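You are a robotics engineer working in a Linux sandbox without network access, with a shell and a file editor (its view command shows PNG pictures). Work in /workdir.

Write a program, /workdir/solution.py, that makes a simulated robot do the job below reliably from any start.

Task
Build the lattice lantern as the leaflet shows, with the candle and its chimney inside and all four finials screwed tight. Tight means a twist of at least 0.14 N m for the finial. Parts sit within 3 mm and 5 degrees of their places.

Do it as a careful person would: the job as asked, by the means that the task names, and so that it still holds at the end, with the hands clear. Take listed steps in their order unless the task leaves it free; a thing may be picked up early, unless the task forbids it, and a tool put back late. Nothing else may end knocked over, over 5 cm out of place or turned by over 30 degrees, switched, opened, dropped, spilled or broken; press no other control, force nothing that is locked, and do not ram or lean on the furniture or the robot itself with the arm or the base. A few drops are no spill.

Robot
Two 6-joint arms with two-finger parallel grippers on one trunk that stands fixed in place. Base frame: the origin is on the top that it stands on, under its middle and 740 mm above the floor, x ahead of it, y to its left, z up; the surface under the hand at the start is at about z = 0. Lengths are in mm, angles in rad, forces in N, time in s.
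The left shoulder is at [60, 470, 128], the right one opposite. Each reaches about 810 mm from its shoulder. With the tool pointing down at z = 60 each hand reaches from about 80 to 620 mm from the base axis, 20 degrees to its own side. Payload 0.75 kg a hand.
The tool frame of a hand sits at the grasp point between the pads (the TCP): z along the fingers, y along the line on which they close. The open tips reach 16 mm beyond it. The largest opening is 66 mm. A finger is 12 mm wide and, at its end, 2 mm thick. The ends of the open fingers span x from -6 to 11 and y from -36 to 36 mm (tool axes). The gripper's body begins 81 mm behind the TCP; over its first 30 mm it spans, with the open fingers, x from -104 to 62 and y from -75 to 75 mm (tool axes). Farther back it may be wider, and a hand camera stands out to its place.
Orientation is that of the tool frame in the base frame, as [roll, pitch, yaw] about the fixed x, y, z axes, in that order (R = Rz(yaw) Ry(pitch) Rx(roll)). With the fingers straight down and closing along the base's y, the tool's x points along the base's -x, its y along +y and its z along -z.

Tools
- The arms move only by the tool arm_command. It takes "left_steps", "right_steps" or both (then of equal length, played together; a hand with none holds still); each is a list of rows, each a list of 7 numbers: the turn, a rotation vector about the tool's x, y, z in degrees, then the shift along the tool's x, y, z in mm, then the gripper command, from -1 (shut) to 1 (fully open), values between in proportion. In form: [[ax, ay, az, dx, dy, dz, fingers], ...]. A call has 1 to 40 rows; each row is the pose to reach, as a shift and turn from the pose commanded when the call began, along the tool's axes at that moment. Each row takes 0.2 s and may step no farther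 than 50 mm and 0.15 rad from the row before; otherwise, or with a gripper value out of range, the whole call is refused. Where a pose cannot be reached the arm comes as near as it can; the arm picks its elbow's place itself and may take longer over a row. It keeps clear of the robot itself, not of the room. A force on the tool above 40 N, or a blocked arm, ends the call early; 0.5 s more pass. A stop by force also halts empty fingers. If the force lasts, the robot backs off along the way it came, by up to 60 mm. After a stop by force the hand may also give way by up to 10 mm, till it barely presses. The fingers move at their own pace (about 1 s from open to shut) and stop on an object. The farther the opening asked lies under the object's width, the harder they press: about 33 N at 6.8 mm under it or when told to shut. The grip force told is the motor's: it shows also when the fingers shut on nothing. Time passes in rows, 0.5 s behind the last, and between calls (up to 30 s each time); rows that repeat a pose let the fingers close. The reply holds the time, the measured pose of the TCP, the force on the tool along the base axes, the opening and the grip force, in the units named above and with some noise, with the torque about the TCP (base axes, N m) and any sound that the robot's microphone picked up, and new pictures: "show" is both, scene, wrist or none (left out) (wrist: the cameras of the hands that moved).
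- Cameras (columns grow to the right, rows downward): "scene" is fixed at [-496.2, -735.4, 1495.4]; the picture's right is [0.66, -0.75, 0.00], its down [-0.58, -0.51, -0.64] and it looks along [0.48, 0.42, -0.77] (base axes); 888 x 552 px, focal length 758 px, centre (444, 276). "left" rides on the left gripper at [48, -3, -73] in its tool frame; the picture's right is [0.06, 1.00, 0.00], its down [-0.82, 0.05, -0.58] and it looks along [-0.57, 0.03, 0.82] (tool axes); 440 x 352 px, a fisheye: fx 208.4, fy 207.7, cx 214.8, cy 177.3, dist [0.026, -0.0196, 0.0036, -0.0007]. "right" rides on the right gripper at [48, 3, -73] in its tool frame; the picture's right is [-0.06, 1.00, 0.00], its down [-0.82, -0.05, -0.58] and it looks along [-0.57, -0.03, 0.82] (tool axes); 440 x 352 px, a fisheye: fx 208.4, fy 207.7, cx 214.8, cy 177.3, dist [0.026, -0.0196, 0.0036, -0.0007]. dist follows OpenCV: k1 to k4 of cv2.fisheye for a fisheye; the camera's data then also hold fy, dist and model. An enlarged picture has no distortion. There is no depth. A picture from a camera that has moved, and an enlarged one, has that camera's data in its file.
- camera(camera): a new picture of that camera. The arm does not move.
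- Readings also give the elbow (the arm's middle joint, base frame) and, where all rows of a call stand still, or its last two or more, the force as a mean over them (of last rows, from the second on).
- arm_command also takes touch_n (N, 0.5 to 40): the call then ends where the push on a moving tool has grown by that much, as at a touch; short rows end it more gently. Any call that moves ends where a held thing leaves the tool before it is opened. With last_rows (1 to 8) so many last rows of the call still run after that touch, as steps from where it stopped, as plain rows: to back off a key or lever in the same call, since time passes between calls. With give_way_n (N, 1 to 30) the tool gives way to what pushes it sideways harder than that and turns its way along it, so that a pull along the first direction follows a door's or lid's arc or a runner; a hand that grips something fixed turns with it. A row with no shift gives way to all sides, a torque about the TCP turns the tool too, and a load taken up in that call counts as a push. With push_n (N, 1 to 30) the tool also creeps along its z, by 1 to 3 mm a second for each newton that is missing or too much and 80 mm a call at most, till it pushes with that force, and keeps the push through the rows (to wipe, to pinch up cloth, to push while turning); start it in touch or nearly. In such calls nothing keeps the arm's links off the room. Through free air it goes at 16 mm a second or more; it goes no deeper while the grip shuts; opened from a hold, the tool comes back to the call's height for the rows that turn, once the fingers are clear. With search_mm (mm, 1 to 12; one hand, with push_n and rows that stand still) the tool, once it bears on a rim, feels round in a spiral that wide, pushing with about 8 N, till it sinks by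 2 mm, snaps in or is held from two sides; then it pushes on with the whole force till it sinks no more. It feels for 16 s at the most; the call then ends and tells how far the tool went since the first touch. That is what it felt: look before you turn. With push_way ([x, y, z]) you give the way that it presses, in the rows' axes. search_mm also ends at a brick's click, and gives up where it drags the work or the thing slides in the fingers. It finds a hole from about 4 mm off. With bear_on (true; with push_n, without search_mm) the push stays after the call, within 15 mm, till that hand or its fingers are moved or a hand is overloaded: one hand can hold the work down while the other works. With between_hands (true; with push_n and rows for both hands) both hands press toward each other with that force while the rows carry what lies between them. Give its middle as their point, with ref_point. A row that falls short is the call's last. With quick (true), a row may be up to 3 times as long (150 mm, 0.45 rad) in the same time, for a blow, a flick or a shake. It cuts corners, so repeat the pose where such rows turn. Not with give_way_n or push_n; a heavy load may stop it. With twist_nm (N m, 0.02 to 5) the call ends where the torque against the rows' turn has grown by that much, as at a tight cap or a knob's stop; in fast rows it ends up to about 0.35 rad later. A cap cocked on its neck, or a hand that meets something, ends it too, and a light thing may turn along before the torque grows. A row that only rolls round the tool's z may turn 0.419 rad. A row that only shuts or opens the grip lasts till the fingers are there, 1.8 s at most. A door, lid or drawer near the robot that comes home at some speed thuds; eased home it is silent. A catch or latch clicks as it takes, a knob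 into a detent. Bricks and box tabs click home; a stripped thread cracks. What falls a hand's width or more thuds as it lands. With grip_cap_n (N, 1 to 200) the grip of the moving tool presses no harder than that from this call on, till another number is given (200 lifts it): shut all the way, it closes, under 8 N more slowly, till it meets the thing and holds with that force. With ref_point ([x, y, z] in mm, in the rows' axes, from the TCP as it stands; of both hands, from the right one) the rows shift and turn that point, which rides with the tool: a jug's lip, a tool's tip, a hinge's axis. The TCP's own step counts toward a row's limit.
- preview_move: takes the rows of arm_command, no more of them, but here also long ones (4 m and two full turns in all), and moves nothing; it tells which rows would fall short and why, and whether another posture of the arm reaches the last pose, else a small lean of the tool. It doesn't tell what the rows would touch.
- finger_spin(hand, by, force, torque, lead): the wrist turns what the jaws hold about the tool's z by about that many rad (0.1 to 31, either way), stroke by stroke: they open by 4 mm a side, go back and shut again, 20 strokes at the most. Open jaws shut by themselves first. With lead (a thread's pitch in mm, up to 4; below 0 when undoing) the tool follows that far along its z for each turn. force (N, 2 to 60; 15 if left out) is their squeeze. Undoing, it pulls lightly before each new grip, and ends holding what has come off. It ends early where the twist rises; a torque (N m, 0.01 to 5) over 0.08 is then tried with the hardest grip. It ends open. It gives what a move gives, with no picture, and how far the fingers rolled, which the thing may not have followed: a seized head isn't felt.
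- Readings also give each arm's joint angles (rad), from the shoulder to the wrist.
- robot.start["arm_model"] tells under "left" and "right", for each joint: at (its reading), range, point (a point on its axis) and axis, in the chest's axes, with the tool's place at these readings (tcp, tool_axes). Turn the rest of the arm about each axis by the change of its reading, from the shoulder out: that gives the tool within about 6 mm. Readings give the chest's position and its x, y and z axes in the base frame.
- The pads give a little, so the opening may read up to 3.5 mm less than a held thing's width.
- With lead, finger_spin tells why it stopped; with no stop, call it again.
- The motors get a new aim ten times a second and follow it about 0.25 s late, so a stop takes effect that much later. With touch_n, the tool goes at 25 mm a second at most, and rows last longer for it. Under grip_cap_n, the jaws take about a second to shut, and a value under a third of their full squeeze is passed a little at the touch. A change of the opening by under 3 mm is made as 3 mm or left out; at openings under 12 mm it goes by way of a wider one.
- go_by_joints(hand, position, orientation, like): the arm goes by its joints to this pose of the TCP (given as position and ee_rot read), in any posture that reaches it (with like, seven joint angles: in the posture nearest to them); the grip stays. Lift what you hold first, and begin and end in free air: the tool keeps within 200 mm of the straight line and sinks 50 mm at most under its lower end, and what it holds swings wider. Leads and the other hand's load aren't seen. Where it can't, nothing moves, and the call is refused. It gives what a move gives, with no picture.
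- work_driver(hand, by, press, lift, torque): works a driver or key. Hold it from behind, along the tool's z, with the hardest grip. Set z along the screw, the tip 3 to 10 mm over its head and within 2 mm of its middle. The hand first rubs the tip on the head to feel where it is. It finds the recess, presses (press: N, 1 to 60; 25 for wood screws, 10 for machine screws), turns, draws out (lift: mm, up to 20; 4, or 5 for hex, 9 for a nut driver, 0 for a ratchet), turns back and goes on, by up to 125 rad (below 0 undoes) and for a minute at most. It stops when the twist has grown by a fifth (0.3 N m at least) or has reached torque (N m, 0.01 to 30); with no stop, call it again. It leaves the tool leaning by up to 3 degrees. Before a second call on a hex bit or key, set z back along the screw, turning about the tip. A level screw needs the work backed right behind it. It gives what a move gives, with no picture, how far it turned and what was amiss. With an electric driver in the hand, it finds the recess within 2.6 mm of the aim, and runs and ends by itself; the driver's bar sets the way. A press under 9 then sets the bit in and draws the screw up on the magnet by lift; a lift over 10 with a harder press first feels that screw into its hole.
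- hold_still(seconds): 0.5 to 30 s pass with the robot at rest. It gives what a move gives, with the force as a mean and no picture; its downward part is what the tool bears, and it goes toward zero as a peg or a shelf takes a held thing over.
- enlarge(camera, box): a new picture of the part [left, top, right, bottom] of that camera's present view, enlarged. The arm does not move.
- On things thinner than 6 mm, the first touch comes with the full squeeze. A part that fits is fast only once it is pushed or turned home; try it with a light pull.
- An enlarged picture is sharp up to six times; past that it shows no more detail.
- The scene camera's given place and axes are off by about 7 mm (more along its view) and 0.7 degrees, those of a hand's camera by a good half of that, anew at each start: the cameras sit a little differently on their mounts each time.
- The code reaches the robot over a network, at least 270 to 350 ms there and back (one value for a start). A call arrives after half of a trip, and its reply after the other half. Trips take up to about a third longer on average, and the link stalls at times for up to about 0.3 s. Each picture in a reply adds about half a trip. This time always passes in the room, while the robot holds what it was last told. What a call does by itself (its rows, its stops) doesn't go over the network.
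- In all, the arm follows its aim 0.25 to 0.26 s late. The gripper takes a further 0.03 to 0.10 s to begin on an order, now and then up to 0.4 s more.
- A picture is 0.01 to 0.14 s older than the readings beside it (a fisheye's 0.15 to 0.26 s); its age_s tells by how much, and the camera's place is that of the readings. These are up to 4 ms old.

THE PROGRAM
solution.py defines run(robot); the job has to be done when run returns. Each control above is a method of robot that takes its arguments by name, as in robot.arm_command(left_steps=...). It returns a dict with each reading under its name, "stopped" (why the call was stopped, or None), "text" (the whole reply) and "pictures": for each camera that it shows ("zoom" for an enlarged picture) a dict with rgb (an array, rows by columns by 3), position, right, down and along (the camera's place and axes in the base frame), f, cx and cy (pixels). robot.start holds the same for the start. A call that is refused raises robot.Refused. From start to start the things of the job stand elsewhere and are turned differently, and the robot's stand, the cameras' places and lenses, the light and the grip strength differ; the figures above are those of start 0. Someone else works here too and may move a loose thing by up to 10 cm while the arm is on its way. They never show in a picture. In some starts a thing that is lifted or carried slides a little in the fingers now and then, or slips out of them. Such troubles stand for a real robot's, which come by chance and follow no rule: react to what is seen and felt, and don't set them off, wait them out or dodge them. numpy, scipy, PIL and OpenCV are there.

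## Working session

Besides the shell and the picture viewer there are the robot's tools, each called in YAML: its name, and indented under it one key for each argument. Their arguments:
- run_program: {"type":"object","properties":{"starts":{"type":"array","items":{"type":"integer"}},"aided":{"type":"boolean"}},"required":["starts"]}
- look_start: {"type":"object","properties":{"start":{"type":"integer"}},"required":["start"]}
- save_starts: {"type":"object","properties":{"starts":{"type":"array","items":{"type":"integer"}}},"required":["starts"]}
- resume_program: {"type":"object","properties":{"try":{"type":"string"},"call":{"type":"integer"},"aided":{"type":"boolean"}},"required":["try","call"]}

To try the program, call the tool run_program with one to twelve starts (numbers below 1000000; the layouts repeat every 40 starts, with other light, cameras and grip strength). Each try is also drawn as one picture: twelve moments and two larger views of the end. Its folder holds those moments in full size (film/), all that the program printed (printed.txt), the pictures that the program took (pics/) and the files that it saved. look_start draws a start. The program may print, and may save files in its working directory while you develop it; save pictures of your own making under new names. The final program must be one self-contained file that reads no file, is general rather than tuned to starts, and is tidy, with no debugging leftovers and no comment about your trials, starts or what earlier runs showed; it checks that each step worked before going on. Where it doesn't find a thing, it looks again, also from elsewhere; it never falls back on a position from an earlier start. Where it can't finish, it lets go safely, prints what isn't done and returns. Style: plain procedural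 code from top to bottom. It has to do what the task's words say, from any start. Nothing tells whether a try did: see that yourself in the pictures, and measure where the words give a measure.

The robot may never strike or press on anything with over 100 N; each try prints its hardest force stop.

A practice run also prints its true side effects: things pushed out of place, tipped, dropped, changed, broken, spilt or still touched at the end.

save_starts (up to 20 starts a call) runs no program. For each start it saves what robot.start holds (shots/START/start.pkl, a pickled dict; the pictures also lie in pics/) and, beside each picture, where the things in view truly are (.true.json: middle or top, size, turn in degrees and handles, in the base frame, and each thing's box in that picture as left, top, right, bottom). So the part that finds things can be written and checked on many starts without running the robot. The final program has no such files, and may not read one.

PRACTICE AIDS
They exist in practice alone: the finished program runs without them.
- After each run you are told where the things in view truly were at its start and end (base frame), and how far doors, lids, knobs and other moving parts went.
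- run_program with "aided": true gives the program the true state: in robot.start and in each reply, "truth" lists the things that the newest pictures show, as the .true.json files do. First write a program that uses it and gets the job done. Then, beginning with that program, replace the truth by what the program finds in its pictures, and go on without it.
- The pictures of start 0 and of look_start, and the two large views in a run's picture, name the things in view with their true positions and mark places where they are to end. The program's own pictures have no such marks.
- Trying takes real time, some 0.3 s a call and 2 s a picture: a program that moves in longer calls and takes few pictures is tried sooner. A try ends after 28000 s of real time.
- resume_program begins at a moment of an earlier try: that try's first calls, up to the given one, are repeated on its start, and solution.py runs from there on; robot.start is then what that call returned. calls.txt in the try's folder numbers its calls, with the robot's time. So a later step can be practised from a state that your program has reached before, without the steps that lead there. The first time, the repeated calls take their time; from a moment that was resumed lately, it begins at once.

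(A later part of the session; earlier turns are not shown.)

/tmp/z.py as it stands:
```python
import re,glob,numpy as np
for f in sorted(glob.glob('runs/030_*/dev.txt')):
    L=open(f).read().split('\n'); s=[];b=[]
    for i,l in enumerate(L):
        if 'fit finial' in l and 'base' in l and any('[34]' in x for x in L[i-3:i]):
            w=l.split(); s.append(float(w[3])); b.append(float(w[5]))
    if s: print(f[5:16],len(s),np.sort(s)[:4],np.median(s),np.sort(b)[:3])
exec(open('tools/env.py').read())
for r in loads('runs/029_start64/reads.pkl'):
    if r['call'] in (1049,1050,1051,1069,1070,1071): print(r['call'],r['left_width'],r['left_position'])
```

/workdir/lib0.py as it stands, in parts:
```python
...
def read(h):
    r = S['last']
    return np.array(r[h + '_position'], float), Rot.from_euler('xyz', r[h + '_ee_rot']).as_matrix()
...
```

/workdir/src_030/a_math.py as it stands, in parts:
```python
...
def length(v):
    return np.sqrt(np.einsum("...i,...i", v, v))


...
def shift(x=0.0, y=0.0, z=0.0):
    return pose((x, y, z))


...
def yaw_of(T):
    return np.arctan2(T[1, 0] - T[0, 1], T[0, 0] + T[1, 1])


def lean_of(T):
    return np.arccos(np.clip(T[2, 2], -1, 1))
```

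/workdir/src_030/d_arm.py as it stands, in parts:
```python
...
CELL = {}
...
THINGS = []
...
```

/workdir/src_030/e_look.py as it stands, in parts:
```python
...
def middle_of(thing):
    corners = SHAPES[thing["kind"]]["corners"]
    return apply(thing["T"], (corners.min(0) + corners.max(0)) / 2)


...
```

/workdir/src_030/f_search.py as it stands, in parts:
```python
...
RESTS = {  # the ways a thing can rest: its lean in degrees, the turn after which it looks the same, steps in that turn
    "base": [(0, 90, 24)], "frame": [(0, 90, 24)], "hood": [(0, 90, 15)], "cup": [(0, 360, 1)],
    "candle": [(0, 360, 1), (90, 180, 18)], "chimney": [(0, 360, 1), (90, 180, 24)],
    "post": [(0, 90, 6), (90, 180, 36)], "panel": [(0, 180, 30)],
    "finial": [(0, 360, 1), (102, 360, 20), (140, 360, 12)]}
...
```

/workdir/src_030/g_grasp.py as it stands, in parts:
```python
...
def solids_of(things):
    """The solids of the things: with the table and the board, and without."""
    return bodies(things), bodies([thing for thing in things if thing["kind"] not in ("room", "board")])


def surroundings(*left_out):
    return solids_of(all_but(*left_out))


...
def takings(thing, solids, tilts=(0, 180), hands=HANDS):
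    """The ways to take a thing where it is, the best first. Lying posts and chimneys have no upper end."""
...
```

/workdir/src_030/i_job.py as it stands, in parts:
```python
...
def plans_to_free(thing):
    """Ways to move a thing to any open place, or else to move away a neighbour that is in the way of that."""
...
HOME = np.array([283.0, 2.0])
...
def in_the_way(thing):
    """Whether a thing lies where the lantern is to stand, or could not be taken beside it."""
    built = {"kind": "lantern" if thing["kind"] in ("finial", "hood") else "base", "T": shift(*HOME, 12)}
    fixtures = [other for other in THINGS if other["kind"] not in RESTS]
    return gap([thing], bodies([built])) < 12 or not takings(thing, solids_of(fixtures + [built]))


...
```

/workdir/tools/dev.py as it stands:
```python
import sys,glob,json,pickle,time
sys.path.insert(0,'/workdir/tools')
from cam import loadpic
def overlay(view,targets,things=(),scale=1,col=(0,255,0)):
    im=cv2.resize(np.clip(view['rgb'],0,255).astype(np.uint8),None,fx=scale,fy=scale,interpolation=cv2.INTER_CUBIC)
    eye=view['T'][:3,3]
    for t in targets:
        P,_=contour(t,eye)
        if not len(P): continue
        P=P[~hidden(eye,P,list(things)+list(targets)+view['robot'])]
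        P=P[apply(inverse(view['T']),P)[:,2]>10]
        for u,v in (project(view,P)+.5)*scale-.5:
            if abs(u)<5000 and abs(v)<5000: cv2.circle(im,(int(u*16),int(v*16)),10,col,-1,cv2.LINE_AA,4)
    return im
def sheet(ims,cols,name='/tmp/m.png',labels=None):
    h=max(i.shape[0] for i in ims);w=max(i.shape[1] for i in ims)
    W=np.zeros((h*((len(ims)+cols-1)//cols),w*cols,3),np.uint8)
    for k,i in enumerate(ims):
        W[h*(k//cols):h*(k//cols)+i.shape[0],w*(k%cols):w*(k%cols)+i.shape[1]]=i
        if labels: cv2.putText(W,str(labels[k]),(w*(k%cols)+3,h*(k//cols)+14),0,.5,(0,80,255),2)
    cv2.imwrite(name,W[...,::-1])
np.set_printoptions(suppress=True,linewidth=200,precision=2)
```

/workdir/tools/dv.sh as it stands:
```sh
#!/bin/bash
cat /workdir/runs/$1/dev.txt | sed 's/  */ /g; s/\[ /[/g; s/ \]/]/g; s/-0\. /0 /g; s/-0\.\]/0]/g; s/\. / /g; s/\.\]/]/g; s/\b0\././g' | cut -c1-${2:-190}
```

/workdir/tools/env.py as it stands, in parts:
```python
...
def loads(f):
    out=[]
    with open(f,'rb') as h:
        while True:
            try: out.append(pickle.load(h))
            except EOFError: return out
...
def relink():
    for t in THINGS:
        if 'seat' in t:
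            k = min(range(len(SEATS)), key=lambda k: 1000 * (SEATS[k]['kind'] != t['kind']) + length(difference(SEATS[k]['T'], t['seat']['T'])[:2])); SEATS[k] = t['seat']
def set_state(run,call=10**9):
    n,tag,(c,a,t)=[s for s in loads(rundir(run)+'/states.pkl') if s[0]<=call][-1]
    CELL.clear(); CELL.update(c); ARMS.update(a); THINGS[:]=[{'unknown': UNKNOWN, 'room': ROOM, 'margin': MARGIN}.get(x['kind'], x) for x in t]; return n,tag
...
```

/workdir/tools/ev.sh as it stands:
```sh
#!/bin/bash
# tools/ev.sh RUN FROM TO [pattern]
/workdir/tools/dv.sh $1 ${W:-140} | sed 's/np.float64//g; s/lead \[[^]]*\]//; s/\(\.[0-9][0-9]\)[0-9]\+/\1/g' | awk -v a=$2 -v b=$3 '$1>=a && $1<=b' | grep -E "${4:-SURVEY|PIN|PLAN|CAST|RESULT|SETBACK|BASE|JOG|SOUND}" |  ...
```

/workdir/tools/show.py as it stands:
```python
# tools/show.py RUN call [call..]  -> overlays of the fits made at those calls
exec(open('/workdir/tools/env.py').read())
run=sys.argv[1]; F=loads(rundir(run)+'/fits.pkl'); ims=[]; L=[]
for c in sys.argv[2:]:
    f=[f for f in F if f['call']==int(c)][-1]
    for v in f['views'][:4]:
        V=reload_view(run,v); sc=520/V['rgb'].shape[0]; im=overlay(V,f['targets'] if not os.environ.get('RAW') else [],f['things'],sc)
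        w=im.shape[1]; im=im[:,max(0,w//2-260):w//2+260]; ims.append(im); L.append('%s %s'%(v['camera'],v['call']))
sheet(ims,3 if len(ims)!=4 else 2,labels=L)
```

```bash
cd /workdir
for r in 78 108 115 106 85 94 114; do echo == $r; tools/ev.sh 030_start$r 0 2000 "SETBACK|SOUND" | cut -c1-120; done; sed -i 's/02\[89\]/030/' /tmp/z.py; ls runs/030_start78
```

```text
== 78
856 SETBACK stopped in row 3 (left hand): the held thing left the tool; the commanded pose is now the measured one
== 108
738 SETBACK stopped in row 7 (right hand): the held thing left the tool; the commanded pose is now the measured one
951 SETBACK stopped in row 8 (right hand): the held thing left the tool; the commanded pose is now the measured one
== 115
161 SETBACK the fingers missed the finial
283 SETBACK the candle is not where it was
925 SETBACK the finial is not where it was
1070 SETBACK stopped in row 15 (left hand): the held thing left the tool; the commanded pose is now the measured one
1094 SETBACK stopped in row 7 (left hand): the held thing left the tool; the commanded pose is now the measured one
== 106
208 SETBACK stopped in row 9 (right hand): the held thing left the tool; the commanded pose is now the measured one
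455 SETBACK stopped in row 6 (left hand): the held thing left the tool; the commanded pose is now the measured one
== 85
164 SETBACK the fingers missed the finial
178 SETBACK stopped in row 4 (left hand): the held thing left the tool; the commanded pose is now the measured one
193 SETBACK the fingers missed the finial
1222 SETBACK the finial is not where it was
== 94
812 SETBACK stopped in row 5 (right hand): the held thing left the tool; the commanded pose is now the measured one
1000 SETBACK stopped in row 7 (right hand): the held thing left the tool; the commanded pose is now the measured one
== 114
710 SETBACK stopped in row 18 (right hand): the held thing left the tool; the commanded pose is now the measured one
calls.txt
dev.txt
film
film.png
fits.pkl
jpg0.pkl
jpg1.pkl
jpg2.pkl
jpg3.pkl
jpg4.pkl
moves.pkl
pics
pins.pkl
printed.txt
reads.pkl
solution.py
states.pkl
surveys.pkl
views.pkl
```

```bash
cd /workdir && P="SURVEY|PIN|PLAN|CAST|RESULT|SETBACK|BASE|JOG|SOUND|fingers"; tools/ev.sh 030_start114 690 900 "$P" | cut -c1-130 | head -40; echo; tools/ev.sh 030_start94 795 840 "$P" | cut -c1-130;  echo; tools/ev.sh 030_start94 985 1400 | cut -c1-130 | head -70
```

```text
695 fingers left [13] 12.4 .0 z 151.3
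699 RESULT panel True [-.1 .6 -.4 .4 0 .1] .65
699 PLAN frame right tilt 0 w 30 drop 0 merit -6 [405 -223 12] lean 0 seat
708 fingers right [0 33] 29.2 28.5 z 29.3
710 SETBACK stopped in row 18 (right hand): the held thing left the tool; the commanded pose is now the measured one
713 fingers right [38] 38.0 .0 z 215.9
722 CAST base .36 -> .42 [-.1 .1 0 0 0 .1]
725 CAST base .42 -> .43 [.1 .1 0 0 0 .1]
725 CAST frame .16 -> .21 [3.4 -.4 6.7 6.1 -.2 -.2]
737 SURVEY [154 -127 414 133]
777 SURVEY [50 -550 570 420]
777 PIN frame [270 9 6] by [3 -2 0] lean 1 sc .12 s .59
783 PIN frame [270 10 6] by [0 1 0] lean 0 sc .13 s .54
783 RESULT frame False [2.8 0 9.6 5.6 1 -1] .21
823 SURVEY [50 -550 570 420]
823 PIN frame [275 267 11] by [0 1 5] lean 4 sc .12 s .30
828 PIN frame [275 267 6] by [0 0 -5] lean 0 sc .12 s .28
828 PIN frame [269 12 8] by [-1 -3 2] lean 1 sc .11 s .64
834 PIN frame [270 11 14] by [0 -1 6] lean 7 sc .12 s .41
834 PIN frame [269 -6 7] by [2 3 1] lean 1 sc .10 s .55
840 PIN frame [269 9 9] by [0 14 2] lean 2 sc .11 s .51
880 SURVEY [50 -550 570 420]
880 PIN frame [269 13 8] by [3 1 2] lean 1 sc .12 s .59
880 PIN frame [274 267 9] by [0 1 3] lean 1 sc .12 s .31
885 PIN frame [274 267 6] by [0 0 -3] lean 0 sc .12 s .29

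798 fingers left [13] 12.5 .1 z 155.1
802 RESULT panel True [-.1 -.7 -.2 -.1 0 -.2] .67
802 PLAN frame right tilt 0 w 30 drop 0 merit -5 [405 -220 12] lean 0 seat
810 fingers right [0 33] 29.2 30.2 z 27.7
812 SETBACK stopped in row 5 (right hand): the held thing left the tool; the commanded pose is now the measured one
815 fingers right [38] 37.8 .1 z 213.6
818 PIN frame [405 -192 18] by [6 -16 -171] lean 0 sc .24 s .37
829 SURVEY [275 -322 535 -62]
829 PIN frame [434 -190 18] by [1 2 0] lean 0 sc .33 s .69
834 PIN frame [434 -191 19] by [0 0 0] lean 0 sc .40 s .71
834 PLAN frame right tilt 0 w 30 drop 0 merit -5 [434 -191 13] lean 0 seat

988 RESULT finial True [.4 -.4 -.3 -.2 -.2 -.3] .56
988 PLAN finial right tilt -70 w 21 drop 0 merit -14 [291 -244 24] lean 101 [118 -65 4]
1000 SETBACK stopped in row 7 (right hand): the held thing left the tool; the commanded pose is now the measured one
1006 PIN finial [290 -251 21] by [7 9 -39] lean 101 sc .57 s .63
1006 PLAN finial right tilt 60 w 21 drop 0 merit -14 [296 -238 24] lean 101 [142 -64 4]
1025 PIN finial [139 -64 17] by [-6 -5 0] lean 0 sc .57 s .47
1025 PLAN finial left tilt 0 w 21 drop 0 merit -15 [140 -64 2] lean 0 seat
1122 RESULT finial True [.7 .2 -.2 .1 -.6 0] .59
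1122 PLAN finial right tilt 0 w 21 drop 0 merit -15 [458 -473 0] lean 1 seat
1226 RESULT finial True [.3 -.1 .1 -.2 .1 -.7] .57
1268 SURVEY [50 -550 570 420]
1268 PIN finial [192 74 9] by [0 2 0] lean 100 sc .52 s .44
1273 PIN finial [192 74 9] by [0 -1 -1] lean 101 sc .54 s .56
1313 SURVEY [50 -550 570 420]
1313 PIN finial [192 74 10] by [0 2 0] lean 101 sc .50 s .45
1318 PIN finial [192 74 9] by [0 0 0] lean 101 sc .53 s .57
1358 SURVEY [50 -550 570 420]
1358 PIN finial [192 74 9] by [0 2 0] lean 102 sc .49 s .44
1363 PIN finial [192 74 9] by [0 0 0] lean 101 sc .54 s .59
```

View /workdir/runs/030_start94/film.png

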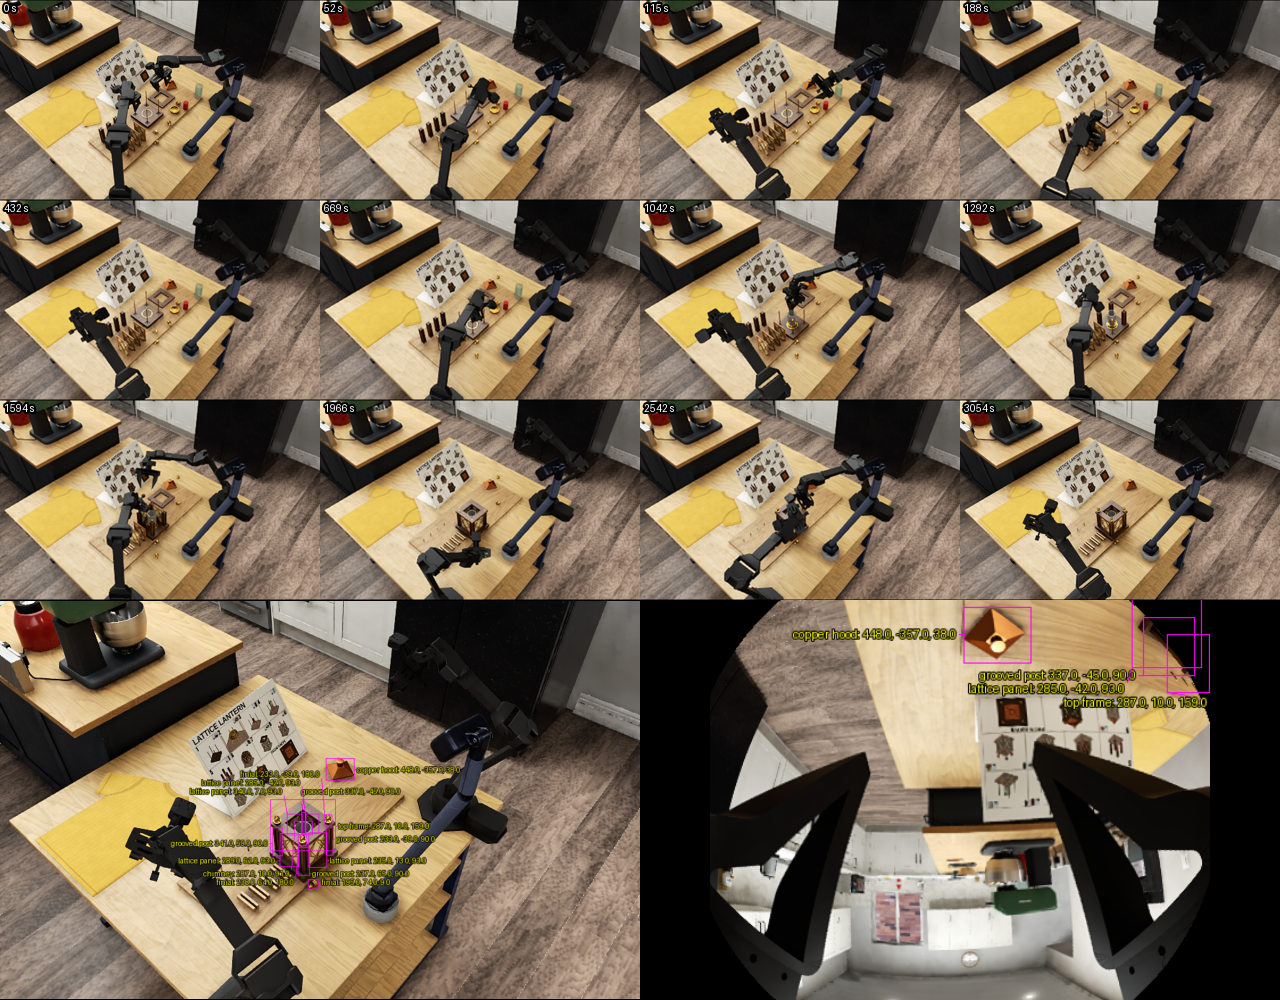

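```bash
cd /workdir && tools/ev.sh 030_start94 0 330 | cut -c1-130 | grep -v "CAST base" | head -70
```

```text
82 SURVEY [50 -550 570 420]
82 PIN frame [406 -220 18] by [2 -2 0] lean 0 sc .27 s .71
88 PIN frame [405 -220 18] by [0 0 0] lean 0 sc .26 s .72
88 PIN hood [443 -357 38] by [-1 -1 1] lean 0 sc .32 s .70
93 PIN hood [443 -358 39] by [0 0 0] lean 0 sc .38 s .71
93 PIN post [427 109 74] by [-1 0 -1] lean 0 sc .36 s .70
93 PIN post [426 164 75] by [2 -1 1] lean 0 sc .31 s .67
93 PIN post [426 220 75] by [2 2 0] lean 0 sc .22 s .64
93 PIN post [427 274 75] by [-1 0 0] lean 0 sc .19 s .64
93 PIN post [241 123 74] by [-14 14 0] lean 0 sc .15 s .30
93 PIN cup [266 -190 21] by [-1 1 0] lean 0 sc .39 s .70
98 PIN cup [266 -190 21] by [0 0 0] lean 0 sc .41 s .72
98 PIN candle [225 -254 42] by [1 1 0] lean 1 sc .74 s .69
103 PIN candle [225 -254 41] by [0 0 -1] lean 0 sc .88 s .78
103 PIN panel [287 109 71] by [0 1 0] lean 0 sc .29 s .56
103 PIN panel [287 154 71] by [0 1 0] lean 0 sc .28 s .55
103 PIN panel [287 200 71] by [-8 6 0] lean 0 sc .23 s .57
103 PIN panel [286 245 71] by [0 -2 0] lean 0 sc .21 s .61
103 PIN panel [287 -24 72] by [1 0 1] lean 0 sc .17 s .17
103 PIN chimney [227 -398 60] by [-3 -2 2] lean 0 sc .20 s .54
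108 PIN chimney [227 -398 63] by [-1 0 3] lean 0 sc .31 s .53
108 PIN finial [192 73 9] by [0 0 -1] lean 108 sc .52 s .51
114 PIN finial [192 74 10] by [0 1 1] lean 101 sc .55 s .61
114 PIN finial [217 -81 21] by [1 1 -1] lean 101 sc .49 s .60
121 PIN finial [217 -81 21] by [0 0 0] lean 101 sc .54 s .64
121 PIN finial [243 26 21] by [0 -2 0] lean 102 sc .49 s .58
127 PIN finial [243 26 21] by [0 0 0] lean 101 sc .54 s .62
127 PIN finial [285 -258 21] by [-1 2 0] lean 100 sc .48 s .62
133 PIN finial [286 -258 21] by [0 0 0] lean 101 sc .59 s .63
133 PLAN finial right tilt 60 w 21 drop 0 merit -3 [230 -89 24] lean 101 [456 -473 4]
153 PIN finial [458 -472 15] by [8 1 -2] lean 1 sc .57 s .55
153 PLAN finial left tilt 100 w 21 drop 0 merit -12 [234 14 24] lean 101 [133 134 13]
174 PIN finial [125 144 9] by [1 -1 -2] lean 102 sc .54 s .61
188 BASE [322 16] 2.1 .74
202 BASE [301 -2] -3.5 .76
216 BASE [287 4] 1.1 .73
216 PLAN cup right tilt 10 w 60 drop 0 merit -12 [266 -190 12] lean 0 seat
255 RESULT cup True [-.3 .6 0 0 .2 -.2] .67
255 PLAN candle right tilt -10 w 32 drop 0 merit -5 [225 -254 11] lean 0 seat
290 RESULT candle True [.3 -.5 -1.2 0 0 0] .65
290 PLAN chimney right tilt 20 w 52 drop 0 merit -2 [226 -398 11] lean 0 seat
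```

View /workdir/runs/030_start114/film.png

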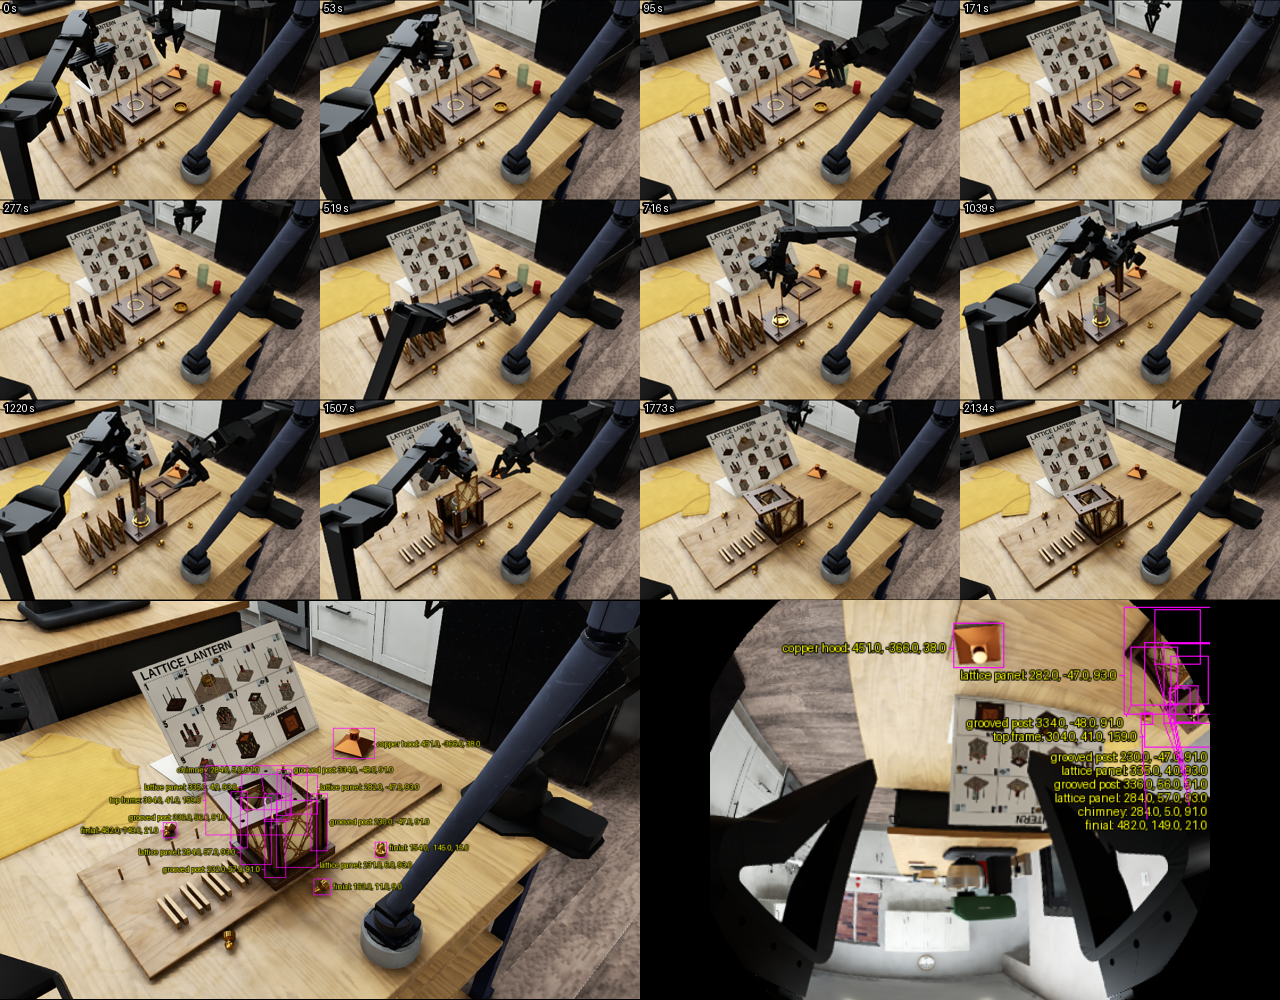

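```bash
cd /workdir && P="SURVEY|PIN|PLAN|RESULT|SETBACK|BASE|JOG|SOUND|fingers"; e(){ echo "== $1"; tools/ev.sh 030_start$1 $2 $3 "$P" | cut -c1-100; }; e 78 835 880; e 108 725 760; e 108 935 975; e 115 1050 1110; e 106 195 235; e 106 440 530
```

```text
== 78
840 fingers right [38] 38.3 .2 z 170.6
844 RESULT frame True [.5 .8 .2 0 0 0] .67
844 PLAN finial left tilt -95 w 30 drop 0 merit -25 [154 336 24] lean 102 [108 240 13]
855 fingers left [0 33] 28.3 26.0 z 29.8
856 SETBACK stopped in row 3 (left hand): the held thing left the tool; the commanded pose is now th
859 fingers left [38] 38.0 .0 z 49.5
862 PIN finial [180 335 21] by [15 -12 -20] lean 115 sc .58 s .23
873 SURVEY [50 190 310 450]
873 PIN finial [183 335 22] by [0 -1 0] lean 101 sc .45 s .50
879 PIN finial [183 335 21] by [0 0 -1] lean 102 sc .48 s .61
879 PLAN finial left tilt 60 w 21 drop 0 merit -19 [170 329 24] lean 102 [115 164 4]
== 108
725 RESULT panel True [.4 -.4 0 -.5 .1 -.1] .65
725 PLAN frame right tilt 0 w 30 drop 0 merit -6 [390 -169 13] lean 0 seat
737 fingers right [0 33] 29.3 32.5 z 28.4
738 SETBACK stopped in row 7 (right hand): the held thing left the tool; the commanded pose is now t
741 fingers right [38] 37.9 .1 z 67.4
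744 PIN frame [392 -170 19] by [1 0 -38] lean 0 sc .32 s .69
744 PLAN frame right tilt 0 w 30 drop 0 merit -6 [392 -170 13] lean 0 seat
753 fingers right [0 33] 29.3 33.2 z 30.3
== 108
936 fingers right [33] 33.4 .2 z 35.7
939 PIN finial [244 -151 21] by [-1 2 -3] lean 100 sc .55 s .59
939 PLAN finial right tilt 60 w 21 drop 0 merit -13 [244 -137 24] lean 100 [124 137 4]
950 fingers right [0 33] 19.4 33.5 z 32.6
951 SETBACK stopped in row 8 (right hand): the held thing left the tool; the commanded pose is now t
954 fingers right [29] 29.0 .0 z 72.3
957 PIN finial [245 -142 21] by [0 12 -40] lean 100 sc .55 s .56
957 PLAN finial right tilt -60 w 21 drop 0 merit -14 [247 -127 24] lean 100 [109 -72 4]
966 fingers right [0 33] 19.7 32.9 z 28.5
== 115
1051 fingers left [34] 34.5 .1 z 184.8
1059 fingers left [0 33] 19.5 26.4 z 183.4
1061 fingers left [34] 33.5 .1 z 183.4
1069 fingers left [0 33] 19.5 25.4 z 184.3
1070 SETBACK stopped in row 15 (left hand): the held thing left the tool; the commanded pose is now 
1073 fingers left [29] 29.0 .0 z 185.4
1082 RESULT finial False [-3.7 2.3 -.4 4.8 11.2 10.8] .42
1082 PLAN finial left tilt 0 w 21 drop 0 merit -33 [250 78 165] lean 12 seat
1092 fingers left [0 33] 19.5 25.9 z 184.7
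1094 SETBACK stopped in row 7 (left hand): the held thing left the tool; the commanded pose is now t
1097 fingers left [29] 29.0 .0 z 221.2
1107 RESULT finial False [.1 .3 -.2 .1 -.2 -5.6] .58
1107 PLAN finial left tilt 0 w 21 drop 0 merit -15 [247 72 165] lean 0 seat
== 106
195 fingers right [68] 66.1 .1 z 55.8
199 RESULT cup True [0 -.2 .1 -.1 .2 -.1] .66
199 PLAN candle right tilt -10 w 32 drop 0 merit -7 [222 -259 12] lean 0 seat
207 fingers right [0 25] 30.6 22.2 z 70.6
208 SETBACK stopped in row 9 (right hand): the held thing left the tool; the commanded pose is now t
211 fingers right [40] 40.0 .2 z 115.8
214 PIN candle [224 -257 41] by [3 3 -46] lean 0 sc .74 s .71
214 PLAN candle right tilt -10 w 32 drop 0 merit -7 [224 -257 11] lean 0 seat
222 fingers right [0 25] 30.4 22.2 z 69.9
== 106
441 fingers left [30] 29.7 .1 z 146.5
445 RESULT post True [.6 .2 .5 0 -.1 -.1] .68
445 PLAN post left tilt 25 w 22 drop 0 merit -7 [375 219 11] lean 0 seat
454 fingers left [0 33] 21.1 33.4 z 134.2
455 SETBACK stopped in row 6 (left hand): the held thing left the tool; the commanded pose is now th
458 fingers left [30] 30.1 .0 z 169.0
461 PIN post [375 219 74] by [4 -2 -34] lean 0 sc .00 s .73
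461 PLAN post left tilt -30 w 22 drop 0 merit -7 [375 219 12] lean 0 seat
470 fingers left [0 33] 21.1 32.8 z 136.8
502 fingers left [0 4] 21.8 6.0 z 280.8
511 fingers left [30] 29.9 .2 z 140.5
515 RESULT post False [.1 -.9 5.6 -.7 .1 -.7] .58
515 JOG
525 fingers left [25] 24.8 .1 z 117.6
528 fingers left [36] 35.8 .1 z 119.2
```

```bash
cd /workdir && cat > /tmp/t94.py <<'E'
exec(open('/workdir/tools/env.py').read())
import sys,time
for call in (133,216,1230):
    print(set_state('030_start94',call)); relink()
    c=min([t for t in THINGS if t['kind']=='finial'],key=lambda t:length(middle_of(t)-(192,74,9)))
    print(middle_of(c).round(), c['T'][:3,2].round(2),'base',CELL['base']['T'][:2,3],np.degrees(yaw_of(CELL['base']['T'])),'board',CELL['board']['T'][:2,3],'in way',in_the_way(c))
    built = {"kind": "lantern", "T": shift(*HOME, 12)}
    fixtures = [other for other in THINGS if other["kind"] not in RESTS]
    for name,S in (('now',surroundings(c)),('built',solids_of(fixtures+[built]))):
      for w in takings(c,S)[:4]: print(' take',name,w['hand'],w['width'],w['tilt'],round(w['merit'],1),(w['start']@w['grip'])[:3,3].round(),(w['start']@w['grip'])[:3,2].round(2))
    for p in plans_to_free(c)[:2]: print(' plan',p['thing']['kind'],p['hand'],p['width'],p['tilt'],round(p['merit'],1),p['end'][:3,3].round(),round(lean_of(p['end']),2),'seat' in p)
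E
python3 /tmp/t94.py
```

```text
(133, 'take_stock')
[192.  74.  10.] [ 0.26  0.94 -0.21] base [371.17 -40.52] -0.13770451516251336 board [348.69 -40.06] in way True
(216, 'draw_near')
[192.  74.  10.] [ 0.26  0.94 -0.21] base [286.68   4.06] 1.0623163409149052 board [348.69 -40.06] in way True
(1226, 'seat15')
[192.  74.  10.] [ 0.26  0.94 -0.21] base [283.26  10.22] -2.6125326439333034 board [348.69 -40.06] in way True
```

```bash
cd /workdir && cat > /tmp/z.py <<'E'
exec(open('tools/env.py').read())
for run,cs in (('030_start114',range(707,715)),('030_start94',range(809,816))):
  for r in loads('runs/%s/reads.pkl'%run):
    if r['call'] in cs: print(r['call'],r['clock'],r['right_width'],r['right_position'],r['right_ee_rot'],r['right_ft_force'],r.get('sound'))
E
python3 /tmp/z.py; for f in runs/02[89]_* runs/030_*; do awk '/PLAN frame/{p=1} p&&/fingers/{q=1} q&&/fit frame/{n++; if(n<=3) printf "%s ", substr($0,index($0,"["),index($0,"]")-index($0,"[")+1)} /RESULT frame/{p=0;q=0} END{print ""}' $f/dev.txt | tr -s ' '; done; grep -h -B12 "left the tool\|slipped" runs/02[5-9]_*/dev.txt | grep -E "SETBACK|fingers .*\[ ?0" | cut -c1-70
```

```text
707 1642.1 44.0 [414.0, -264.5, 29.4] [-3.112, 0.07, -3.095] [0.7, 0.9, 5.1] None
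708 1643.8 29.2 [413.8, -265.0, 29.6] [-3.11, 0.068, -3.095] [4.5, 4.8, 7.1] None
709 1646.7 29.2 [415.8, -266.2, 74.8] [-3.105, 0.07, -3.103] [-0.1, 0.0, -10.6] None
710 1651.5 0.0 [286.8, -36.9, 220.3] [3.124, 0.08, 3.114] [6.6, 13.1, 8.4] None
711 1652.6 0.0 [286.4, -37.9, 219.5] [3.138, 0.075, 3.114] [-10.4, -19.8, -9.7] None
712 1653.7 0.0 [286.8, -37.0, 218.4] [3.136, 0.075, 3.114] [8.9, 16.4, 8.7] None
713 1655.7 38.0 [286.5, -37.7, 218.3] [3.138, 0.073, 3.114] [-1.0, -3.0, -5.2] None
714 1658.6 38.0 [286.1, -37.7, 262.7] [3.135, 0.073, 3.101] [-11.8, -22.9, -14.1] None
809 1841.7 44.1 [461.1, -214.5, 29.1] [-3.122, 0.024, -1.543] [2.2, 2.1, 5.4] None
810 1843.5 29.2 [461.4, -214.3, 29.1] [-3.121, 0.026, -1.543] [3.4, 2.5, 4.5] None
811 1846.4 29.2 [462.0, -214.2, 72.5] [-3.117, 0.026, -1.541] [-1.0, -1.3, -8.7] None
812 1848.9 0.0 [450.1, -163.3, 217.1] [-2.838, 0.189, -1.332] [2.9, 2.7, 1.8] None
813 1850.0 0.0 [448.6, -164.3, 215.5] [-2.854, 0.182, -1.333] [-11.4, -9.5, -8.0] None
814 1851.0 0.0 [449.0, -164.3, 216.5] [-2.852, 0.183, -1.334] [2.3, 0.9, 1.2] None
815 1853.1 37.8 [449.2, -164.1, 216.6] [-2.852, 0.183, -1.334] [-3.9, -2.3, -3.9] None
[-0.1 0.3 -0.2 0.1 -0.3 0.1] [-0. 0.1 0. -0. 0.1 -0. ] [ 0. 0.1 -0.4 0.1 -0.1 0. ] 
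[ 0.2 -0.2 -0.2 -0.1 -0.2 -0.1] [-0. -0.2 -0.4 -0. -0.1 0. ] [-0.2 0.1 0.4 0. 0. -0.1] 
[ 0.4 -0.1 -0.2 -0.1 0. 0.1] [ 0. -0. 0.2 -0. -0. 0. ] [-0.1 -0.1 -0.3 0. 0.1 -0. ] 
[ 0.4 0.4 -0.3 -0.3 -0.2 0. ] [-0. 0. 0. -0. -0. -0.] [-0.1 -0.1 0.2 0. -0.1 0. ] 
[ 0.1 -1.1 -0. -0.2 -0.2 -0. ] [-0.1 -0.1 -0.1 -0. 0. -0.1] [ 0.1 -0.1 -0.1 0. 0. -0. ] 
[ 0.1 -0.4 -0.4 0.1 -0.3 -0.1] [ 0. 0.1 -0. -0. -0.1 -0. ] [-0. -0. -0.1 -0. 0.1 0. ] 
[ 0. 0.2 -0.3 0.1 -0.3 -0. ] [ 0.2 -0. 0. -0. 0. 0. ] [-0.1 0.1 -0.1 -0. 0.1 0. ] 
[-0.4 -0.4 -0.3 0. -0.2 -0.2] [-0.3 0.1 -0.9 -0. 0. -0. ] [ 0.2 0.1 0.7 0. -0.1 0.1] 
[ 0.4 0.9 -0. -0.1 -0.1 -0.1] [-0.1 -0. -0.3 0. 0.1 0.2] [-0. -0.1 0.3 -0. -0.2 -0.1] 
[-0.5 -1.4 -0.1 0.1 0. -0.1] [ 0.1 -0.2 0.1 -0. -0. 0.1] [-0.1 -0.1 -0.2 0. -0.1 -0.1] 
[ 0.5 1.1 -0.4 -0.1 -0. 0.2] [ 0.1 -0.1 -0.4 0. 0. -0.1] [ 0.1 -0.1 -1.1 -0.1 -0.2 0.1] 
[-0.9 0. -3.4 -0.4 -0. -0. ] [ 0. -0. 0. 0. 0.1 0. ] [ 0.1 0. -0.1 -0. -0. -0. ] 
[ 0.7 -0.1 0.6 -0.1 -0.1 -0.1] [ 0. 0. -0.4 0. -0. 0.1] [-0. -0.1 0. 0. -0.1 -0.1] 
[-0.1 0.1 -0.3 -0. 0.1 0.1] [-0. -0.2 -0.2 -0. -0.1 -0.1] [ 0.1 0.1 -0. 0. -0. 0.1] 
[ 0.3 -0. -0.4 -0.4 -0. -0. ] [ 0. 0.1 0.1 -0. 0. -0. ] [-0.1 -0.1 -0.1 0.1 -0. -0. ] 
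[-0. -0.1 -0.2 0.2 -0.5 -0.1] [ 0.1 -0.1 -0.2 -0. 0.1 -0. ] [-0. -0.2 0.3 -0. 0. -0.1] 
[-0. 0.8 0.2 0. -0.1 -0. ] [-0. -0.1 -0. -0. 0.1 -0. ] [ 0. -0. -0.4 0. 0.1 0. ] 

[-0.1 0.5 -0.1 -0.1 0. 0.1] [-0. 0. -0.2 0.1 -0. -0. ] [ 0.1 0.1 -0.2 -0.1 0.1 -0. ] 
[ 0.3 -1.5 -0.5 -0.1 -0. -0.3] [-0.1 0. 0.2 0. -0.1 -0. ] [-0.1 0.1 -0.2 0. -0. 0.1] 
[-0.1 0.6 -0.2 -0.1 -0.3 -0.1] [-0. -0. -0. -0. 0. 0.] [-0. 0.1 0.1 0. 0. -0. ] 
[-0. -0. 0. -0.1 -0.2 -0. ] [ 0.1 -0. -0. 0. 0.1 0. ] [-0.2 -0. -0.2 0. -0. -0. ] 
[ 0.9 -0.1 0.2 0.1 -0.6 -0.2] [ 0.1 -0. -0.1 -0. 0. -0. ] [-0. 0. 0. -0. 0. 0.] 

[ 0.1 1.4 -0.8 0. -0.4 -0.1] [ 0. -0. 0.1 -0. 0. -0. ] [ 0.1 -0. -0.2 -0.1 0.1 0.1] 
[ 0.3 0.1 -0.5 0. -0. -0.1] [ 0.1 -0.1 -0.1 -0. 0.1 0. ] [-0.1 -0.1 -0.1 -0. -0.1 0. ] 
[ 0.1 -0.1 -0.1 -0.3 0.3 0. ] [ 0.4 0.4 -0.1 0. -0. -0.1] [-0.1 -0.1 -0.4 0. -0.1 0.1] 
[-0.4 -0. 0.9 -0.4 1. -0.8] [-1. 0.4 2.1 0.5 -1.2 5.6] 
[-0.2 -0.1 0.8 -0.3 0.3 -0. ] [ 0.1 -0.1 -0.2 0.1 0.1 0. ] [ 0.2 0.1 -0.5 0.1 0. 0.1] 
[ 0.4 -0.3 0.4 -0.5 -0.1 -0.1] [-0.2 -0.3 -0.2 0.1 0.1 -0. ] [-0. -0.2 -0.4 0.1 0.3 0. ] 
[-1. -0.8 -8.9 -1.8 0.1 -0.1] [-0. -0.1 -0.6 0.1 0. -0.1] [-0. -0. -0. 0.1 0.6 -0.1] 
[-0.1 0.3 -0.5 0. -0.4 -0.1] [ 0.1 -0.1 0.2 0. -0.1 0.1] [-0.1 -0.2 -0.3 -0. 0.1 -0.1] 
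[ 0. -0.3 -0.9 0. -0.2 0.1] [ 0.1 -0.1 -0.1 0. 0.1 -0. ] [-0. -0. 0.2 0.1 0. 0. ] 
[-0.4 -0.3 -0.3 0.1 -0.3 -0.2] [ 0. 0. -0.1 -0.1 0.1 0. ] [ 0.1 0.1 -0.1 0.1 -0.1 -0. ] 
[-0.1 0. -0.6 0.2 -0.4 -0. ] [-0. -0. 0.2 -0. 0. -0. ] [ 0. 0. 0.1 0. -0. 0. ] 
[ 0. -0. -0.3 -0. -0.1 -0.1] [-0.2 -0.5 -0.5 0.1 0. 0.2] [-0. -0. -0.2 0. 0.1 -0.1] 
932 SETBACK stopped in row 6 (right hand): the held thing left the too
683 SETBACK stopped in row 6 (left hand): the held thing left the tool
818   fingers right [ 0 33] 28.4 32.7 z 30.4
819 SETBACK stopped in row 3 (right hand): the held thing left the too
1581 SETBACK the left hand does not reach that far
1587 SETBACK stopped in row 6 (left hand): the held thing left the too
943   fingers left [ 0 33] 20.8 27.1 z 30.6
944 SETBACK stopped in row 6 (left hand): the held thing left the tool
396   fingers left [ 0 33] 21.0 28.3 z 131.7
397 SETBACK stopped in row 6 (left hand): the held thing left the tool
788   fingers left [ 0 33] 19.5 27.8 z 19.2
789 SETBACK stopped in row 6 (left hand): the held thing left the tool
280   fingers right [ 0 22] 51.4 19.4 z 110.7
282 SETBACK stopped in row 5 (right hand): the held thing left the too
1099   fingers right [ 0 33] 19.4 33.2 z 30.1
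1100 SETBACK stopped in row 6 (right hand): the held thing left the to
1039   fingers left [ 0 33] 19.6 23.4 z 185.6
1049   fingers left [ 0 33] 19.6 22.5 z 186.8
1050 SETBACK stopped in row 15 (left hand): the held thing left the to
1069   fingers left [ 0 33] 19.6 23.1 z 184.5
1070 SETBACK stopped in row 3 (left hand): the held thing left the too
```

```bash
cd /workdir && cat > /tmp/z.py <<'E'
exec(open('tools/env.py').read())
for run,cs in (('030_start115',range(1058,1098)),):
  for r in loads('runs/%s/reads.pkl'%run):
    if r['call'] in cs: print(r['call'],r['clock'],r['left_width'],r['left_position'],r['left_ee_rot'],r['left_ft_force'],r['left_wrist_torque'],r['left_joint angles'][-1])
E
python3 /tmp/z.py;  tools/ev.sh 030_start115 1010 1095 "fit|twist|CAST" | cut -c1-130; python3 tools/show.py 030_start115 1065 1082 1086
```

```text
1058 2374.0 34.5 [234.4, 73.1, 181.9] [3.138, 0.009, -1.511] [2.8, -7.3, 0.3] [-0.08, 0.09, 0.03] 2.786
1059 2375.7 19.5 [234.1, 73.3, 181.4] [3.136, 0.009, -1.511] [6.7, -15.4, 7.5] [0.41, 0.12, -0.01] 2.786
1060 2384.6 19.5 [234.6, 73.6, 181.3] [-3.138, 0.01, -0.763] [1.7, -4.4, -0.1] [0.38, -0.02, 0.03] -2.749
1061 2386.2 33.5 [234.6, 73.6, 181.3] [-3.138, 0.011, -0.765] [1.9, -3.9, -0.3] [0.03, -0.02, 0.02] -2.751
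1062 2389.8 33.5 [234.0, 74.3, 181.5] [3.135, 0.013, -1.517] [1.2, -3.3, -0.2] [0.3, 0.05, 0.03] 2.779
1065 2392.3 33.5 [234.3, 74.4, 181.5] [3.135, 0.012, -1.51] [-3.3, 7.1, -7.0] [-0.11, -0.11, -0.01] 2.787
1066 2393.3 33.5 [234.6, 73.8, 182.2] [3.137, 0.011, -1.51] [-0.4, 3.1, -3.9] [0.15, 0.19, -0.03] 2.787
1067 2394.4 33.5 [234.6, 73.7, 182.3] [3.137, 0.011, -1.511] [-1.9, 6.7, -5.6] [0.2, 0.19, 0.03] 2.784
1068 2395.5 33.5 [234.1, 73.5, 182.3] [3.136, 0.011, -1.513] [0.3, 0.0, -3.1] [0.28, 0.21, 0.03] 2.784
1069 2397.2 19.5 [234.2, 72.5, 182.3] [3.136, 0.005, -1.518] [1.2, -4.2, 0.1] [0.44, 0.02, 0.06] 2.779
1070 2402.1 0.0 [232.3, 72.4, 182.3] [3.138, -0.009, 2.747] [-0.9, 1.4, -0.5] [-0.27, -0.06, -0.05] 0.764
1071 2403.2 0.0 [231.6, 74.3, 183.3] [3.13, -0.018, 2.747] [-6.3, 15.0, -6.1] [-0.35, -0.13, 0.0] 0.764
1072 2404.2 0.0 [231.6, 74.2, 183.3] [3.13, -0.018, 2.747] [-0.2, -1.7, -0.9] [0.06, 0.0, -0.01] 0.764
1073 2406.1 29.0 [231.6, 74.2, 183.3] [3.13, -0.018, 2.747] [-0.2, -1.9, -1.2] [0.1, -0.04, 0.02] 0.764
1074 2408.9 29.0 [231.3, 73.8, 229.5] [3.133, -0.014, 2.747] [-5.4, 12.7, -8.6] [-0.38, -0.09, -0.03] 0.766
1075 2410.7 29.0 [231.3, 73.8, 229.5] [3.133, -0.014, 2.747] [-5.3, 13.5, -9.5] [-0.46, -0.12, -0.02] 0.766
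1076 2417.8 29.0 [231.3, 73.8, 229.6] [3.133, -0.014, 2.747] [-4.6, 12.8, -9.1] [-0.38, -0.11, -0.08] 0.766
1083 2442.1 29.0 [231.3, 73.8, 229.6] [3.133, -0.012, 2.747] [-4.4, 12.9, -8.5] [-0.39, -0.09, -0.03] 0.766
1084 2445.8 35.0 [249.0, 67.4, 221.0] [3.135, -0.202, 1.561] [8.5, -20.0, 7.7] [0.3, 0.22, 0.04] -0.435
1087 2449.6 35.0 [247.7, 66.4, 199.5] [3.114, -0.136, 1.552] [9.2, -21.1, 5.4] [0.36, 0.14, -0.03] -0.429
1088 2451.8 35.0 [248.0, 66.1, 184.0] [3.109, -0.127, 1.559] [7.8, -18.1, 4.2] [0.39, 0.04, 0.02] -0.417
1089 2452.9 35.0 [247.4, 66.2, 182.2] [3.109, -0.129, 1.559] [7.3, -17.4, 5.4] [0.28, 0.24, 0.0] -0.417
1090 2454.0 35.0 [247.4, 66.2, 182.2] [3.109, -0.129, 1.559] [6.9, -14.3, 3.3] [-0.13, -0.1, -0.04] -0.417
1091 2455.1 35.0 [247.0, 67.2, 181.8] [3.11, -0.133, 1.558] [3.2, -6.8, 0.4] [-0.35, -0.06, -0.03] -0.417
1092 2456.7 19.5 [246.9, 67.8, 182.1] [3.112, -0.136, 1.559] [-0.3, 2.1, 0.2] [-0.42, -0.2, -0.04] -0.417
1093 2459.6 19.8 [246.5, 66.0, 219.4] [3.121, -0.147, 1.554] [-8.4, 20.1, -18.7] [-0.47, 0.08, -0.07] -0.433
1094 2462.2 0.0 [246.0, 67.8, 218.2] [-3.138, 0.014, 2.117] [-3.9, 9.5, -6.7] [-0.41, -0.09, 0.0] 0.11
1095 2463.3 0.0 [246.1, 69.2, 218.9] [-3.14, 0.002, 2.117] [-7.0, 16.0, -7.9] [-0.36, -0.19, -0.03] 0.11
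1096 2464.4 0.0 [246.0, 69.1, 219.3] [-3.14, 0.002, 2.117] [0.6, -1.1, -1.1] [0.24, 0.04, 0.04] 0.11
1097 2466.2 29.0 [245.9, 69.1, 219.3] [-3.14, 0.002, 2.117] [0.3, -0.2, -1.5] [0.2, -0.01, 0.03] 0.11
1014 fit finial .52 base .42 | l1013 .46 s1014 .63 | [-.1 .1 .4 0 0 0] [.1 -.1 0 0 0 0]
1020 twist False 1 .04 j 2.75 base [281.5 20.2] -8.5
1024 fit finial .44 base .41 | l1023 .45 s1024 .62 | [.1 .2 .3 0 0 0] [-.1 -.2 0 0 0 0]
1030 twist False 1 .05 j 2.75 base [281.1 20.4] -8.8
1034 fit finial .47 base .43 | l1033 .46 s1034 .64 | [0 .2 .4 0 0 0] [0 -.2 0 0 0 0]
1040 twist False 1 .06 j 2.74 base [280.5 20.5] -9.0
1044 fit finial .46 base .43 | l1043 .45 s1044 .64 | [-.1 0 .2 0 0 0] [.1 0 0 0 0 0]
1050 twist False 1 .02 j 2.75 base [280 20.5] -8.9
1054 fit finial .43 base .41 | l1053 .43 s1054 .62 | [-.5 .2 .2 0 0 0] [.4 -.1 0 0 0 0]
1060 twist False 1 .03 j 2.75 base [278.8 20.6] -8.9
1064 fit finial .43 base .41 | l1063 .45 s1064 .63 | [-.1 .1 .1 0 0 0] [0 0 0 0 0 0]
1082 CAST base .19 -> .57 [10.5 -2.8 0 0 0 -.8]
1082 fit finial .14 base .44 | l1077 .39 r1078 .31 s1079 .53 | [.5 .3 -2.9 .4 0 0] [-.2 -.2 0 0 0 -.1]
1082 fit finial .14 base .44 | l1077 .39 r1078 .31 s1079 .53 | [.3 .5 -1.1 .4 0 0] [0 -.1 0 0 0 0]
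1082 CAST finial .14 -> .42 [14.3 -2.4 .6 11.8 -.8 7.8]
1086 fit finial .46 | l1085 .40 s1086 .55 | [-.5 -2.1 .9 -3.4 -1.4 -.5] [.4 .1 .1 0 0 0]Traceback (most recent call last):
  File "/workdir/tools/show.py", line 5, in <module>
    f=[f for f in F if f['call']==int(c)][-1]
      ~~~~~~~~~~~~~~~~~~~~~~~~~~~~~~~~~~~^^^^
IndexError: list index out of range
```

```bash
cd /workdir && cat tools/show.py; python3 tools/show.py 030_start115 1054 1064 1082; tools/ev.sh 030_start115 1095 1140 "fit|twist|CAST|RESULT|PLAN" | cut -c1-130;  tools/ev.sh 030_start115 940 1014 "twist|CAST|RESULT|PLAN" | cut -c1-130
```

```text
# tools/show.py RUN call [call..]  -> overlays of the fits made at those calls
exec(open('/workdir/tools/env.py').read())
run=sys.argv[1]; F=loads(rundir(run)+'/fits.pkl'); ims=[]; L=[]
for c in sys.argv[2:]:
    f=[f for f in F if f['call']==int(c)][-1]
    for v in f['views'][:4]:
        V=reload_view(run,v); sc=520/V['rgb'].shape[0]; im=overlay(V,f['targets'] if not os.environ.get('RAW') else [],f['things'],sc)
        w=im.shape[1]; im=im[:,max(0,w//2-260):w//2+260]; ims.append(im); L.append('%s %s'%(v['camera'],v['call']))
sheet(ims,3 if len(ims)!=4 else 2,labels=L)
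1107 CAST base .23 -> .55 [.8 .3 0 0 0 2]
1107 fit finial .58 base .51 | l1102 .48 r1103 .63 s1104 .61 | [-2.3 -2.1 -2.2 -.1 -.2 0] [-.1 .2 0 0 0 .2]
1107 fit finial .12 base .42 | l1102 .41 r1103 .30 s1104 .42 | [.7 .3 9.4 -.2 0 0] [0 -.2 0 0 0 0]
1107 RESULT finial False [.1 .3 -.2 .1 -.2 -5.6] .58
1107 PLAN finial left tilt 0 w 21 drop 0 merit -15 [247 72 165] lean 0 seat
1111 fit finial .60 | l1110 .56 s1111 .63 | [.1 -.1 .2 .4 .3 0] [.2 0 0 0 0 0]
1118 twist True 3 .27 j .48 base [292.4 14.2] -6.3
1126 fit finial .58 base .47 | l1124 .50 r1125 .61 s1126 .63 | [.4 .1 -2.3 .2 .1 0] [0 0 0 0 0 0]
1126 fit finial .59 base .47 | l1124 .51 r1125 .61 s1126 .63 | [.1 .1 -.3 .1 .1 0] [.1 0 0 0 0 0]
1126 RESULT finial True [0 .1 -.4 0 .4 2.6] .59
1126 PLAN finial right tilt 0 w 21 drop 0 merit -15 [175 -150 0] lean 1 seat
1131 fit finial .55 | r1130 .52 s1131 .58 | [.1 -.1 .1 -.2 .2 0] [.1 0 0 0 0 0]
1140 fit finial .63 base .52 | l1138 .59 r1139 .54 s1140 .60 | [1.2 2.3 .3 .1 0 0] [0 0 0 0 0 .1]
950 PLAN finial left tilt 60 w 21 drop 0 merit -5 [140 116 12] lean 101 [416 365 4]
967 PLAN finial left tilt 0 w 21 drop 0 merit -15 [419 364 0] lean 0 seat
999 twist False 1 .09 j 2.74 base [282.1 21.4] -8.6
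1009 twist False 1 .02 j 2.74 base [282.1 20.1] -8.4
```

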